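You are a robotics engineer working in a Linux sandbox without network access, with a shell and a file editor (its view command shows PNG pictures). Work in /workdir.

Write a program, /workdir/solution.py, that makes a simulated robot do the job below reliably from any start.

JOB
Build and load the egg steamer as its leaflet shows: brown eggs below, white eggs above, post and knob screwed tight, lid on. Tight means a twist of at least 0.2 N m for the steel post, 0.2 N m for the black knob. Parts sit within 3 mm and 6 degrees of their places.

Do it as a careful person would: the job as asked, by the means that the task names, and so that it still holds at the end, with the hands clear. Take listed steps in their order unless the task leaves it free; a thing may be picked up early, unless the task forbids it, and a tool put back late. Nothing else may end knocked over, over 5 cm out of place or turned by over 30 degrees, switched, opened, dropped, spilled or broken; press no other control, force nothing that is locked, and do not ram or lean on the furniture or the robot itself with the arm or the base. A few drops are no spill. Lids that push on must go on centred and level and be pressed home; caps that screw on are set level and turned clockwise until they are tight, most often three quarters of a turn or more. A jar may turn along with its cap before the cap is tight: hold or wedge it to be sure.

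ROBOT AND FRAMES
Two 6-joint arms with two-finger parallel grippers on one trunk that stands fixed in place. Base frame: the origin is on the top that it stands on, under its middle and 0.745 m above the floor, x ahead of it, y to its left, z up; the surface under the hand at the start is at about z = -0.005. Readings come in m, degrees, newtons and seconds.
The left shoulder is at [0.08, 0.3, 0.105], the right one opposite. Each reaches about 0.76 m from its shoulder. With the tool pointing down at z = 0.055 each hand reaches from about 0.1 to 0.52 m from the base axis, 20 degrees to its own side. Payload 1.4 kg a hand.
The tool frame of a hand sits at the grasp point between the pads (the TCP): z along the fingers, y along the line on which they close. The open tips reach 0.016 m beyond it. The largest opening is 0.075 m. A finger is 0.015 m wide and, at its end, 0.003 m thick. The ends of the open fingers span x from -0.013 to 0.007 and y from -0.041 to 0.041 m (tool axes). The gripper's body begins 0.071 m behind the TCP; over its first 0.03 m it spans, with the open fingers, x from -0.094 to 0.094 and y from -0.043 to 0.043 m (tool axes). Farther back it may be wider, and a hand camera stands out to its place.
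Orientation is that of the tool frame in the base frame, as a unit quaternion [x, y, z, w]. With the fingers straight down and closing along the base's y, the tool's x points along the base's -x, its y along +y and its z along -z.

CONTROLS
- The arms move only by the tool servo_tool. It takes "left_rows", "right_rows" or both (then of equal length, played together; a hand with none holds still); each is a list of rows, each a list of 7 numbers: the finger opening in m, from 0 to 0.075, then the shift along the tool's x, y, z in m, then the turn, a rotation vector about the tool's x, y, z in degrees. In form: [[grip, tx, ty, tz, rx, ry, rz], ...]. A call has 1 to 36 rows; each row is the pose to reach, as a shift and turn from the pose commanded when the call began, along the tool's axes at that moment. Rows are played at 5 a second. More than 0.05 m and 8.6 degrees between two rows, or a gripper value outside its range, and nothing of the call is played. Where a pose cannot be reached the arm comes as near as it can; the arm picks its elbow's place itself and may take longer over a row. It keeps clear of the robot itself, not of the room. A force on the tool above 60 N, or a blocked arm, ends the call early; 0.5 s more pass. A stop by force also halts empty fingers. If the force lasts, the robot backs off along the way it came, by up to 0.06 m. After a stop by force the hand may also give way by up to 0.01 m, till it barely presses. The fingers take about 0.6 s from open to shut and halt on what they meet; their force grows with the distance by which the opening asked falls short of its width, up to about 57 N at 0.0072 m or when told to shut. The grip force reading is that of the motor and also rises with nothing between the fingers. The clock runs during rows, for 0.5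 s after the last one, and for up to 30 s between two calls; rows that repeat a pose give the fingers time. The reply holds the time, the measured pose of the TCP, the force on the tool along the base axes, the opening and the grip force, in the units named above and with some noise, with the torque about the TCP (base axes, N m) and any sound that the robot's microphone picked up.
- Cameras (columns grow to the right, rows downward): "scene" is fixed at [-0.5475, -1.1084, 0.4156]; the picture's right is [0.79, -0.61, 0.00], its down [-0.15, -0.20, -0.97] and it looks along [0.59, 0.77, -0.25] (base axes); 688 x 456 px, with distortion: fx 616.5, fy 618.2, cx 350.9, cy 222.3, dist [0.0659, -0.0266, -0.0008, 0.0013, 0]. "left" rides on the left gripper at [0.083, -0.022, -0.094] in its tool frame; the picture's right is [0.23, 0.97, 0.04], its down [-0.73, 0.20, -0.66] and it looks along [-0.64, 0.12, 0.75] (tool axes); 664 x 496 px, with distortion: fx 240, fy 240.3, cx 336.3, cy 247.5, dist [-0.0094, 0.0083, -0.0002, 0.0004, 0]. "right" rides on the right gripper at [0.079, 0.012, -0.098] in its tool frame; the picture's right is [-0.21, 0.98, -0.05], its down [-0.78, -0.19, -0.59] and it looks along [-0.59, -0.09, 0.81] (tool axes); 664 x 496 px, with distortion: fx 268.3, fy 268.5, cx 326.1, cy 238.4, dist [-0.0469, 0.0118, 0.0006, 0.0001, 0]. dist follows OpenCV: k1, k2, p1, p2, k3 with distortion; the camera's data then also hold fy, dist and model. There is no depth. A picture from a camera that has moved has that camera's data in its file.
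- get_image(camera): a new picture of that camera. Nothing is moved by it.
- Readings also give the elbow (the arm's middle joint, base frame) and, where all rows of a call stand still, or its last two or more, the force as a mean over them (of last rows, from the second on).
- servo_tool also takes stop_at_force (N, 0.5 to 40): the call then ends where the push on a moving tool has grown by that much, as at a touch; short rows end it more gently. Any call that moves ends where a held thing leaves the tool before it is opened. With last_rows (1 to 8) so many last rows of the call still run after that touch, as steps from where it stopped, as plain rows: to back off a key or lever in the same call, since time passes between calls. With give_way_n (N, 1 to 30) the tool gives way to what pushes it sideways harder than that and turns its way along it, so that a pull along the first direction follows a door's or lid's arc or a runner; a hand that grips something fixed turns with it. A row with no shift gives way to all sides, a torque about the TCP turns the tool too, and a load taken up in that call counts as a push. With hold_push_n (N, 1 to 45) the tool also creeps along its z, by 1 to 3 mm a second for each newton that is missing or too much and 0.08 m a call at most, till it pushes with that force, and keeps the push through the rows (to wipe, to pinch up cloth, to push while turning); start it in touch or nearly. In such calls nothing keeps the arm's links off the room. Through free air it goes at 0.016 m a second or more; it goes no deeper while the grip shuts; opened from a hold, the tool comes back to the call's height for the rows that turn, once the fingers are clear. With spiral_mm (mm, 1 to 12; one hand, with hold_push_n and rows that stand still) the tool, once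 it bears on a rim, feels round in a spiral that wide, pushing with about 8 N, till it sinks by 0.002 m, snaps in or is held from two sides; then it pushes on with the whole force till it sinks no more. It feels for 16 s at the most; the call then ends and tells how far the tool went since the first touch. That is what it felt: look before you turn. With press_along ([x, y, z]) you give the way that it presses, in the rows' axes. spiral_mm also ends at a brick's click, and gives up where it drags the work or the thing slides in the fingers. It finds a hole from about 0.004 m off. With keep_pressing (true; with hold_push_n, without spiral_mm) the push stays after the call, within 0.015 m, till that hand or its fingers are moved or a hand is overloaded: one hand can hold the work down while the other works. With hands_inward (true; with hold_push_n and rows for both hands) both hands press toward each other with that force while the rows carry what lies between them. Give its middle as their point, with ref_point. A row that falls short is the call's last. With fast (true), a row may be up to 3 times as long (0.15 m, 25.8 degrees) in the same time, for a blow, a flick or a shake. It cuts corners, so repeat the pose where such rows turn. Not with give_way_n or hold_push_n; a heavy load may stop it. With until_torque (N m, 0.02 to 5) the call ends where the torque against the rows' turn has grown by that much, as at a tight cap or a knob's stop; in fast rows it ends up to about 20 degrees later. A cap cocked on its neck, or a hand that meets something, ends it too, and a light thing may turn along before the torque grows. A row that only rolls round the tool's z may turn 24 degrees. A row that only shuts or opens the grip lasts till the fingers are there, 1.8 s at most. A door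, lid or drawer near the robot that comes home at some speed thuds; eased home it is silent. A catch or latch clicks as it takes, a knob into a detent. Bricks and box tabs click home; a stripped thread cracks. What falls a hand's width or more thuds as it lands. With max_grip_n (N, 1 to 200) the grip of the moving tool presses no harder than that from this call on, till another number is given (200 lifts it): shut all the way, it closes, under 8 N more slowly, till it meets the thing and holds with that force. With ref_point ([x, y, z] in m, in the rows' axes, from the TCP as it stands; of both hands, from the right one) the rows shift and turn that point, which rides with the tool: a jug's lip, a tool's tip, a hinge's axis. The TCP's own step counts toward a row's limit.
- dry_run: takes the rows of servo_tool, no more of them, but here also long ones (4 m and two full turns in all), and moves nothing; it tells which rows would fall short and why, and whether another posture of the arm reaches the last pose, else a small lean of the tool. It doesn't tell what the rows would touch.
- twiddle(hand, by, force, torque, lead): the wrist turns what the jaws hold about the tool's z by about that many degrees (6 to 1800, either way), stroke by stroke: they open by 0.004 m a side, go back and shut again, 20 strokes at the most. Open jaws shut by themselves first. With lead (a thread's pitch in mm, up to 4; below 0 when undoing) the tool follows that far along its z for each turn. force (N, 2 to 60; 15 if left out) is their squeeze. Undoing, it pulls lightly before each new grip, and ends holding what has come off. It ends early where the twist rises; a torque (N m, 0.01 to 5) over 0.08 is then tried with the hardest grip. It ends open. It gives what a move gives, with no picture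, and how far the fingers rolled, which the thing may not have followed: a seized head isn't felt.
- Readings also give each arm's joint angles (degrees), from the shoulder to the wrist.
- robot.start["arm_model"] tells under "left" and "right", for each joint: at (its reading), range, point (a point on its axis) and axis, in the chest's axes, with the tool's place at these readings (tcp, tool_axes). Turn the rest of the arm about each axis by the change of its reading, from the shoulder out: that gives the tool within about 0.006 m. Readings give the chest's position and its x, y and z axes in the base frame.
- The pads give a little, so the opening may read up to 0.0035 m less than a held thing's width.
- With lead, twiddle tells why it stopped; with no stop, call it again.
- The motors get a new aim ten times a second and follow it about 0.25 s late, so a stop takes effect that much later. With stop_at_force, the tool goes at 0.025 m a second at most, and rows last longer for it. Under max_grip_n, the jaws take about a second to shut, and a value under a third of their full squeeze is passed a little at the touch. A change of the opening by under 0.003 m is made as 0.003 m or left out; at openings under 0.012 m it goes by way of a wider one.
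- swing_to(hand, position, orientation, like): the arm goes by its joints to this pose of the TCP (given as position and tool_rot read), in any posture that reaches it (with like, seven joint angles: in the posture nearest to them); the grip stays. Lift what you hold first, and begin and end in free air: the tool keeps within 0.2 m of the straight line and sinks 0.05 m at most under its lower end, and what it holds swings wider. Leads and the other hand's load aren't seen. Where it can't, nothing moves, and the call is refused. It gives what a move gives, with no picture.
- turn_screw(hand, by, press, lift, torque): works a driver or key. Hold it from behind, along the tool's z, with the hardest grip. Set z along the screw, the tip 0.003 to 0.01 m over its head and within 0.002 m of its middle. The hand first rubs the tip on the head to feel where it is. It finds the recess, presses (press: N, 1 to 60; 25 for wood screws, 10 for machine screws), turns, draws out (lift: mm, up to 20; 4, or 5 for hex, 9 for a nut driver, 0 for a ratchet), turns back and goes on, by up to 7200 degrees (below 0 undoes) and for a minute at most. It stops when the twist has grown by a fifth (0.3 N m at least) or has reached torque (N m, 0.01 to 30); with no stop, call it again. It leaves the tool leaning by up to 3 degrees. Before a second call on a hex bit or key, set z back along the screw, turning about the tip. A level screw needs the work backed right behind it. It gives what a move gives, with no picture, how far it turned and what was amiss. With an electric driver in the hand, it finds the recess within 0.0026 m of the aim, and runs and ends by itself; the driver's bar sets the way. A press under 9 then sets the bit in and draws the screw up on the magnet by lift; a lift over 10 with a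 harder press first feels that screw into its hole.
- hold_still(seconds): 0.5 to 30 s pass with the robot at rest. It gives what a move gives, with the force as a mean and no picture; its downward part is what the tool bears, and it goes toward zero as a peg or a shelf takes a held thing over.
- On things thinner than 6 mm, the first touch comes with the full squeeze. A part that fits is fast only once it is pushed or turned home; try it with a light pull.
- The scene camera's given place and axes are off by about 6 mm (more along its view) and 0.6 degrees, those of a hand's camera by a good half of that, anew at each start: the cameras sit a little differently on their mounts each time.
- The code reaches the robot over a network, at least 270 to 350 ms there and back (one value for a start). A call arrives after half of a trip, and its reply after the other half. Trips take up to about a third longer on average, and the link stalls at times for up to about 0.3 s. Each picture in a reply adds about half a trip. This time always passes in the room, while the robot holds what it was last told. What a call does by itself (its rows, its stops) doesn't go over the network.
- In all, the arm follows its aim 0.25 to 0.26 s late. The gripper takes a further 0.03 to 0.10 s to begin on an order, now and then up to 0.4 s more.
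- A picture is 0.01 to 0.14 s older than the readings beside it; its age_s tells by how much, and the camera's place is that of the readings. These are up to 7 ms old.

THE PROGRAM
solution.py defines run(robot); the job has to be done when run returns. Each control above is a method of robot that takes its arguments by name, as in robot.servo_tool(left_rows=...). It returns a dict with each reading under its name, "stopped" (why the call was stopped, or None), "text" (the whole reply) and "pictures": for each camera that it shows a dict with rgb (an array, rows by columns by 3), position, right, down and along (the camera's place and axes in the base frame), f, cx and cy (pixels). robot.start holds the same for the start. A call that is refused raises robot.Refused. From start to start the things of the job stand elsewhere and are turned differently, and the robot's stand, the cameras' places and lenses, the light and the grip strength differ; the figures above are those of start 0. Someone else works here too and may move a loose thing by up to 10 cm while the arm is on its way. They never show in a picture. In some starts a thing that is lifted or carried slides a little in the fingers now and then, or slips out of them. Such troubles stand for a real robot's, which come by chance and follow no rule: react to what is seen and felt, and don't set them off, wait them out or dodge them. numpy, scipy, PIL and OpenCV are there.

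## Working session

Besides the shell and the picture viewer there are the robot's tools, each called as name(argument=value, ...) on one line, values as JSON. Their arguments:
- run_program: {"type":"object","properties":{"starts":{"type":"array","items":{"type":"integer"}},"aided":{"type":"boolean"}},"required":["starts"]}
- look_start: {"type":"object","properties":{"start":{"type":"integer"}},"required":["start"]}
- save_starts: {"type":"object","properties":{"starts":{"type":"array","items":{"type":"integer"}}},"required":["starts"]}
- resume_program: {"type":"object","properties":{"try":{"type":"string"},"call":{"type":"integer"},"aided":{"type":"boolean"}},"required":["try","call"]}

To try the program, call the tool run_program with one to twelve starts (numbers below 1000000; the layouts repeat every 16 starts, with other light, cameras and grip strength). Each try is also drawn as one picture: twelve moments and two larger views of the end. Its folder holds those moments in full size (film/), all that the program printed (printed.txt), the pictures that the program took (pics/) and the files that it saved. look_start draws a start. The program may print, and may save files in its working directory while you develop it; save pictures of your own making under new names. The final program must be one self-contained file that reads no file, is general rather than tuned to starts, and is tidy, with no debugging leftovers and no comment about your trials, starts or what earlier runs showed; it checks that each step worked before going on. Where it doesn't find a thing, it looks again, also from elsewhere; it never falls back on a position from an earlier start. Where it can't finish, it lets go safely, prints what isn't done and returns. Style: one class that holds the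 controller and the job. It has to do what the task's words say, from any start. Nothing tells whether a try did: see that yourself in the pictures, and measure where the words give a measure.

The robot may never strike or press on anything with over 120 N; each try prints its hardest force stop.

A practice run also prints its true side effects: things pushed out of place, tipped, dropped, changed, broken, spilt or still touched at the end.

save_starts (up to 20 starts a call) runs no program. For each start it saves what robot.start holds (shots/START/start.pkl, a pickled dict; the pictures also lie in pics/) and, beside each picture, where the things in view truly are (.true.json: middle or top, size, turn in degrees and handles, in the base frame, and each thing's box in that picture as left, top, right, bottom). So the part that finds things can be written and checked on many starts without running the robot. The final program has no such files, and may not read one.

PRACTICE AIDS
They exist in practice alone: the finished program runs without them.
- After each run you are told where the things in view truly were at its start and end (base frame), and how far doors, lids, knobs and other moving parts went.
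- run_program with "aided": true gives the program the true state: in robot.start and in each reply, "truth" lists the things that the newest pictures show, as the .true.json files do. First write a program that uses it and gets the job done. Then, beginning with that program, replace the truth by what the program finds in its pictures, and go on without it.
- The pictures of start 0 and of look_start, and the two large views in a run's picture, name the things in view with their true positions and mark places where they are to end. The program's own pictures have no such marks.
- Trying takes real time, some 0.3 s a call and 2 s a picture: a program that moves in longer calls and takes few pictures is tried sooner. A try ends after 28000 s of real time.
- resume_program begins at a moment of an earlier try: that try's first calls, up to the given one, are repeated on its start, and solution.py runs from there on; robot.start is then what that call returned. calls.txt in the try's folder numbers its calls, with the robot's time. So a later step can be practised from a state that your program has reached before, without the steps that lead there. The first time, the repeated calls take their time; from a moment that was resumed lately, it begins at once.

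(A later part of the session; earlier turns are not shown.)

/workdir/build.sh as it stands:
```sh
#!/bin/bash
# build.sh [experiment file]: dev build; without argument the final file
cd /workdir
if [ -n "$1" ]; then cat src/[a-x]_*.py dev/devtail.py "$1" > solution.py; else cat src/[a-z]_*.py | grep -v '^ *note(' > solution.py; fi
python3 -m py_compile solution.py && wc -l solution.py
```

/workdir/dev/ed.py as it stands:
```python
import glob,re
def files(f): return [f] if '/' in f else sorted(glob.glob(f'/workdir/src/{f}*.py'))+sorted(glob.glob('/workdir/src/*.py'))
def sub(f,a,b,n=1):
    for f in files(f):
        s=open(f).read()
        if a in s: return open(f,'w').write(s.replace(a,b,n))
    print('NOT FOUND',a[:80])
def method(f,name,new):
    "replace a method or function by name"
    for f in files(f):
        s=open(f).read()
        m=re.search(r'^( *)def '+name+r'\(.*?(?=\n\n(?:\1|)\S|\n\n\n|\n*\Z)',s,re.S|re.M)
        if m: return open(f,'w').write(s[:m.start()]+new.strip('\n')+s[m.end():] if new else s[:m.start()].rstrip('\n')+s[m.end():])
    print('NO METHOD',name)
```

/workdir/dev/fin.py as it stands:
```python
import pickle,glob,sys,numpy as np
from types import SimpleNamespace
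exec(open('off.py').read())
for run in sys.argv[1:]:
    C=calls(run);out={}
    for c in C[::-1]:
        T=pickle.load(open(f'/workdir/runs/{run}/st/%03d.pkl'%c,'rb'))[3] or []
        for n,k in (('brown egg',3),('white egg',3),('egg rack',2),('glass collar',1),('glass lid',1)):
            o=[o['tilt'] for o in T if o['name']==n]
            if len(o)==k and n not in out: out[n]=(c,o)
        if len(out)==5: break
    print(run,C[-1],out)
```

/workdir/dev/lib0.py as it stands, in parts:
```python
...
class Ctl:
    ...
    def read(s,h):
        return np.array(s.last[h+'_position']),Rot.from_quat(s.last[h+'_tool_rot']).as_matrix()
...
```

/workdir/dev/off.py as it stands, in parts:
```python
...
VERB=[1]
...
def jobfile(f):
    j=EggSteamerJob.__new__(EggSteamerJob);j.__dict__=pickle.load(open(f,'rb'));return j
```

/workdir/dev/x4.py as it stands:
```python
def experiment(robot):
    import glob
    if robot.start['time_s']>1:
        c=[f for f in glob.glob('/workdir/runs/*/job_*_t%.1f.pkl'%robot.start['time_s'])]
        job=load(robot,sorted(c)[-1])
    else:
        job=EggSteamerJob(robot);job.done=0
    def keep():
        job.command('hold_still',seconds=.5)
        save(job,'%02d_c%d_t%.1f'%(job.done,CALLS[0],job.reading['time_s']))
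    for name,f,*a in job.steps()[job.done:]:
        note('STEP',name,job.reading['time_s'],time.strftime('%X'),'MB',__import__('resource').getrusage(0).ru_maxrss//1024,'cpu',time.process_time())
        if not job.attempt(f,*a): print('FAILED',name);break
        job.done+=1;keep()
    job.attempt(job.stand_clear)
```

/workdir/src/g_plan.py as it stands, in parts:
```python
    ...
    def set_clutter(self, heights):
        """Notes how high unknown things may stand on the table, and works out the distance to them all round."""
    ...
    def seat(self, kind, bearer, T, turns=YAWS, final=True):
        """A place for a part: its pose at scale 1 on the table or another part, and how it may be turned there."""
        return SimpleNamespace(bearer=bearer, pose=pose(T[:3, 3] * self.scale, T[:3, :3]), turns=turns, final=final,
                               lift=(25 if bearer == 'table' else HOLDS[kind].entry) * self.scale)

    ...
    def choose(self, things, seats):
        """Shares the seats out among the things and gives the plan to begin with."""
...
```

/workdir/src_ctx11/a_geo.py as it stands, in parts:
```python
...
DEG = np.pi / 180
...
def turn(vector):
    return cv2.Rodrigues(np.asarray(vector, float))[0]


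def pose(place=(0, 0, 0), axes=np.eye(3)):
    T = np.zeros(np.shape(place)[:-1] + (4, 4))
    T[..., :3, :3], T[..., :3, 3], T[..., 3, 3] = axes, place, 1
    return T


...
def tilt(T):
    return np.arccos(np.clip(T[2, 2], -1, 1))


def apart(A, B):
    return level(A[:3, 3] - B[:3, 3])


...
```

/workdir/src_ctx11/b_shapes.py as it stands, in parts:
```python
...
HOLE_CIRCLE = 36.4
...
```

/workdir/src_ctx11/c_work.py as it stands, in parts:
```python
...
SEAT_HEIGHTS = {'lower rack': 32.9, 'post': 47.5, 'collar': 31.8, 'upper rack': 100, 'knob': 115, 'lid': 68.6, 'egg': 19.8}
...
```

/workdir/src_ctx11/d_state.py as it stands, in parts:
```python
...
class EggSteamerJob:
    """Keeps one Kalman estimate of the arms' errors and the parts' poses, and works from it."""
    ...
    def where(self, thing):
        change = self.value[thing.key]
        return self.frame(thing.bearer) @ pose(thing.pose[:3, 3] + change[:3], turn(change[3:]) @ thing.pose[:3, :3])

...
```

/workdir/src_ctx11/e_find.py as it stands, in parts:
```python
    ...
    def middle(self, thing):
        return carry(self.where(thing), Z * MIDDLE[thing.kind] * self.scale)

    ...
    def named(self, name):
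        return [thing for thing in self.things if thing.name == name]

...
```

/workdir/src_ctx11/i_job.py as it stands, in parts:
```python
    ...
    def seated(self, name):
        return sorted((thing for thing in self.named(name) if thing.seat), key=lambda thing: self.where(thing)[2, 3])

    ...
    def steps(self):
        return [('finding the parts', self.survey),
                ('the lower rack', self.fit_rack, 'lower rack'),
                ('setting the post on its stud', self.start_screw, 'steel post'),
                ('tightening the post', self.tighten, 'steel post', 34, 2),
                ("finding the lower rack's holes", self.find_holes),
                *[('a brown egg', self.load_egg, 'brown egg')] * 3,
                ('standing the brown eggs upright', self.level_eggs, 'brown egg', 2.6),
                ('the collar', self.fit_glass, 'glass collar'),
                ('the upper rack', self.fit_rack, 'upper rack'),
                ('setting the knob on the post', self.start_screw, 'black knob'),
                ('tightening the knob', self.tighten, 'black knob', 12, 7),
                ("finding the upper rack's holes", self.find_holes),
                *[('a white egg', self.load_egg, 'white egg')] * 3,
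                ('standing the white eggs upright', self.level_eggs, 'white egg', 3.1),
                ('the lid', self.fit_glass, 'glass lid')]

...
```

```bash
cd /workdir; export OMP_NUM_THREADS=1 OPENBLAS_NUM_THREADS=1; PYTHONPATH=dev python3 - <<'E'
from ed import *
sub('i',"'brown egg', 2.6)","'brown egg', 1.6)")
E
./build.sh dev/x4.py; awk 'length>130' src/*.py | grep -v 'note(' ; cd dev; cat > t3.py <<'E'
exec(open('off.py').read())
VERB[0]=0
EggSteamerJob.hindrance=lambda *a:0
for f,name in (('059_start520/job_07*','brown egg'),('058_start499/job_15*','white egg'),('058_start499/job_16*','white egg'),('059_start515/job_16*','white egg'),('059_start515/job_15*','white egg')):
    j=jobfile(glob.glob('/workdir/runs/'+f)[0]);j.set_clutter(j.clutter)
    rack=j.seated('egg rack')[-1]
    holes = [pose(HOLE_CIRCLE * turn(Z * third)[:, 0] + Z * SEAT_HEIGHTS['egg']) for third in np.arange(3) * 120 * DEG]
    seats = [seat for seat in (j.seat('egg', rack, hole) for hole in holes) if all(apart(seat.pose, egg.seat.pose) > 20 for egg in j.seated(name))]
    loose=[t for t in j.named(name) if not t.seat]
    t=time.time();p=j.choose(loose,seats)
    print(f,[round(tilt(j.where(e))/DEG) for e in loose],'cost %.1f'%p.cost,p.hand,'endways %.2f'%abs(p.grasp[2,1]),p.seat.bearer=='table',p.seat.pose[:3,3],j.middle(p.thing),'%.0fs'%(time.time()-t))
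E
python3 t3.py
```

```text
2273 solution.py
059_start520/job_07* [98] cost 18.0 left endways 0.00 False [-18.28 -31.65  19.88] [217.26 404.8   19.12] 146s
058_start499/job_15* [0, 114] cost 0.3 left endways 0.00 False [-18.3  -31.7   19.91] [277.87  86.54  28.42] 1s
058_start499/job_16* [114] cost 27.3 right endways 0.87 True [473.74  85.89  20.89] [ 140.25 -289.12   16.74] 88s
059_start515/job_16* [81] cost 26.0 right endways 0.98 True [ 315.21 -194.74   20.9 ] [ 123.78 -271.39   15.87] 97s
059_start515/job_15* [0, 81] cost 0.2 left endways 0.00 False [-18.31  31.71  19.92] [278.11  86.68  28.75] 1s
```

run_program(starts=[520,499,515,536,531,521], aided=true)

```text
start 520: the simulator could not run this start; take another

start 499: the simulator could not run this start; take another

start 515: the simulator could not run this start; take another

start 536: the simulator could not run this start; take another

start 531: the simulator could not run this start; take another

start 521: the simulator could not run this start; take another
```

```bash
cd /workdir; df -h . /tmp; free -m; ls runs | tail -8; du -sh runs; ps aux --sort=-%mem | head -8 | cut -c1-200
```

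```text
Filesystem      Size  Used Avail Use% Mounted on
/dev/vda        252G   25G   57G  31% /
/dev/vda        252G   25G   57G  31% /
               total        used        free      shared  buff/cache   available
Mem:            3984         449        2520          13        1307        3535
Swap:              0           0           0
059_start527
059_start575
060_start499
060_start515
060_start520
060_start521
060_start531
060_start536
23G	runs
USER       PID %CPU %MEM    VSZ   RSS TTY      STAT START   TIME COMMAND
root         1  0.4  0.3  67804 15428 ?        S<Ll Jan04   8:21 /process_api --firecracker-init --addr 0.0.0.0:2024 --max-ws-buffer-size 32768 --block-local-connections --log-vsock-port 5002 --contro
agent    31048  0.0  0.1   7112  4220 ?        R    18:39   0:00 ps aux --sort=-%mem
agent      450  0.0  0.0   6140  3564 ?        Ss   Jan04   0:01 bash /dev/fd/3
agent    31039  0.0  0.0   6140  3372 ?        S    18:39   0:00 bash /dev/fd/3
agent    31050  0.0  0.0   7696  3352 ?        S    18:39   0:00 cut -c1-200
agent    31049  0.0  0.0   7696  3264 ?        S    18:39   0:00 head -8
```

```bash
cd /workdir; ls -la runs/060_*| head -60; for d in runs/060_*; do tail -n 2 $d/notes.txt 2>/dev/null | cut -c1-200; done
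```

```text
runs/060_start499:
total 24180
drwxr-xr-x   6 agent agent    4096 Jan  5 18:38 .
drwxr-xr-x 165 agent agent    4096 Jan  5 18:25 ..
drwxr-xr-x   2 agent agent   20480 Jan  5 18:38 .link
-rw-r--r--   1 agent agent 2378953 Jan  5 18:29 job_01_c42_t123.3.pkl
-rw-r--r--   1 agent agent 2562137 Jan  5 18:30 job_02_c69_t170.2.pkl
-rw-r--r--   1 agent agent 2619654 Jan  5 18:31 job_03_c126_t271.2.pkl
-rw-r--r--   1 agent agent 2619551 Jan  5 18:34 job_04_c247_t499.6.pkl
-rw-r--r--   1 agent agent 2709587 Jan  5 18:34 job_05_c259_t547.2.pkl
-rw-r--r--   1 agent agent 2905520 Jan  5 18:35 job_06_c286_t604.9.pkl
-rw-r--r--   1 agent agent 2905771 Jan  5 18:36 job_07_c315_t665.5.pkl
-rw-r--r--   1 agent agent 2906045 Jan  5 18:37 job_08_c343_t733.0.pkl
-rw-r--r--   1 agent agent 2906009 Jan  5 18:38 job_09_c399_t906.9.pkl
-rw-r--r--   1 agent agent   55063 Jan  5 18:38 notes.txt
drwxr-xr-x   2 agent agent    4096 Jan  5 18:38 ov
drwxr-xr-x   2 agent agent    4096 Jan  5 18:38 pics
-rw-r--r--   1 agent agent       0 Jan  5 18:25 printed.txt
-rw-r--r--   1 agent agent  124899 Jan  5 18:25 solution.py
drwxr-xr-x   2 agent agent    4096 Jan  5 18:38 st

runs/060_start515:
total 24096
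drwxr-xr-x   6 agent agent    4096 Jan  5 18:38 .
drwxr-xr-x 165 agent agent    4096 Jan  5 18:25 ..
drwxr-xr-x   2 agent agent   20480 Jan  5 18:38 .link
-rw-r--r--   1 agent agent 2378953 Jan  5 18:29 job_01_c42_t123.6.pkl
-rw-r--r--   1 agent agent 2562240 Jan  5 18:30 job_02_c76_t181.3.pkl
-rw-r--r--   1 agent agent 2619653 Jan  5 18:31 job_03_c140_t298.9.pkl
-rw-r--r--   1 agent agent 2619551 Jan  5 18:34 job_04_c273_t545.6.pkl
-rw-r--r--   1 agent agent 2648973 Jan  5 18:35 job_05_c285_t590.9.pkl
-rw-r--r--   1 agent agent 2871468 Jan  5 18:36 job_06_c318_t657.8.pkl
-rw-r--r--   1 agent agent 2905771 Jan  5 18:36 job_07_c349_t721.9.pkl
-rw-r--r--   1 agent agent 2906046 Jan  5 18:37 job_08_c380_t794.4.pkl
-rw-r--r--   1 agent agent 2906006 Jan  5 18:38 job_09_c393_t841.9.pkl
-rw-r--r--   1 agent agent   57881 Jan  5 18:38 notes.txt
drwxr-xr-x   2 agent agent    4096 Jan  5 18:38 ov
drwxr-xr-x   2 agent agent    4096 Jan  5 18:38 pics
-rw-r--r--   1 agent agent       0 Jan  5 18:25 printed.txt
-rw-r--r--   1 agent agent  124899 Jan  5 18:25 solution.py
drwxr-xr-x   2 agent agent    4096 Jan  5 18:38 st

runs/060_start520:
total 15724
drwxr-xr-x   6 agent agent    4096 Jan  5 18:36 .
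drwxr-xr-x 165 agent agent    4096 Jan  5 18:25 ..
drwxr-xr-x   2 agent agent   20480 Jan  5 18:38 .link
-rw-r--r--   1 agent agent 2378953 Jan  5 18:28 job_01_c42_t124.1.pkl
-rw-r--r--   1 agent agent 2562343 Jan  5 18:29 job_02_c74_t175.8.pkl
-rw-r--r--   1 agent agent 2649305 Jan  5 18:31 job_03_c162_t343.8.pkl
-rw-r--r--   1 agent agent 2649020 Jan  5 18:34 job_04_c292_t592.7.pkl
-rw-r--r--   1 agent agent 2679019 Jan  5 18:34 job_05_c303_t628.9.pkl
-rw-r--r--   1 agent agent 2940704 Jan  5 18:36 job_06_c358_t774.1.pkl
-rw-r--r--   1 agent agent   49168 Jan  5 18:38 notes.txt
drwxr-xr-x   2 agent agent    4096 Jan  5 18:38 ov
drwxr-xr-x   2 agent agent    4096 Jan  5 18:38 pics
-rw-r--r--   1 agent agent     280 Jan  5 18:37 printed.txt
-rw-r--r--   1 agent agent  124899 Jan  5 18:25 solution.py
drwxr-xr-x   2 agent agent    4096 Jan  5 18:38 st

401 EGGS [0, 0, 1] [113, 0, 0] [20.0, -170.0, 41.0] [([0.212, -0.042], [-0.006, 0.051])] []
401 path 0 869.39 True True
415 EGGS [1, 0, 0] [83, 0, 0] [-144.0, -166.0, 31.0] [([0.212, -0.041], [-0.006, 0.051])] []
415 approach [-1.5  -0.1  -1.21] dq [ 0.32 -0.25  0.5  -0.3   0.33  0.5 ] sag [-0.09  0.19  0.07  0.19  0.03 -0.33] F [0.6, 0.5, 0.1]
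430 glide [ 1.01 -1.44 -0.34] dq [ 0.1   0.33 -0.23 -0.23 -0.12 -0.01] F [-0.1, 0.4, -2.6]
430 path 0 1909.59 True True
415 EGGS [3, 0, 1] [0, 0, 0] [-46.0, -18.0, 11.0] [([0.21, 0.044], [-0.002, 0.062])] []
415 approach [-0.58  0.83 -1.13] dq [ 0.18  0.44 -0.32  0.29  0.13  0.31] sag [-0.04  0.31 -0.13  0.01 -0.13 -0.02] F [-0.4, 0.5, -1.2]
405 approach [-0.32 -0.25  0.58] dq [ 0.06 -0.5   0.5  -0.44  0.02 -0.15] sag [ 0.08  0.15  0.09 -0.29 -0.09 -0.27] F [-1.5, -2.5, 0.4]
405 before [210.37  -5.81  51.64]
392 path 0 336.34 True True
394 path 0 694.10 True True
```

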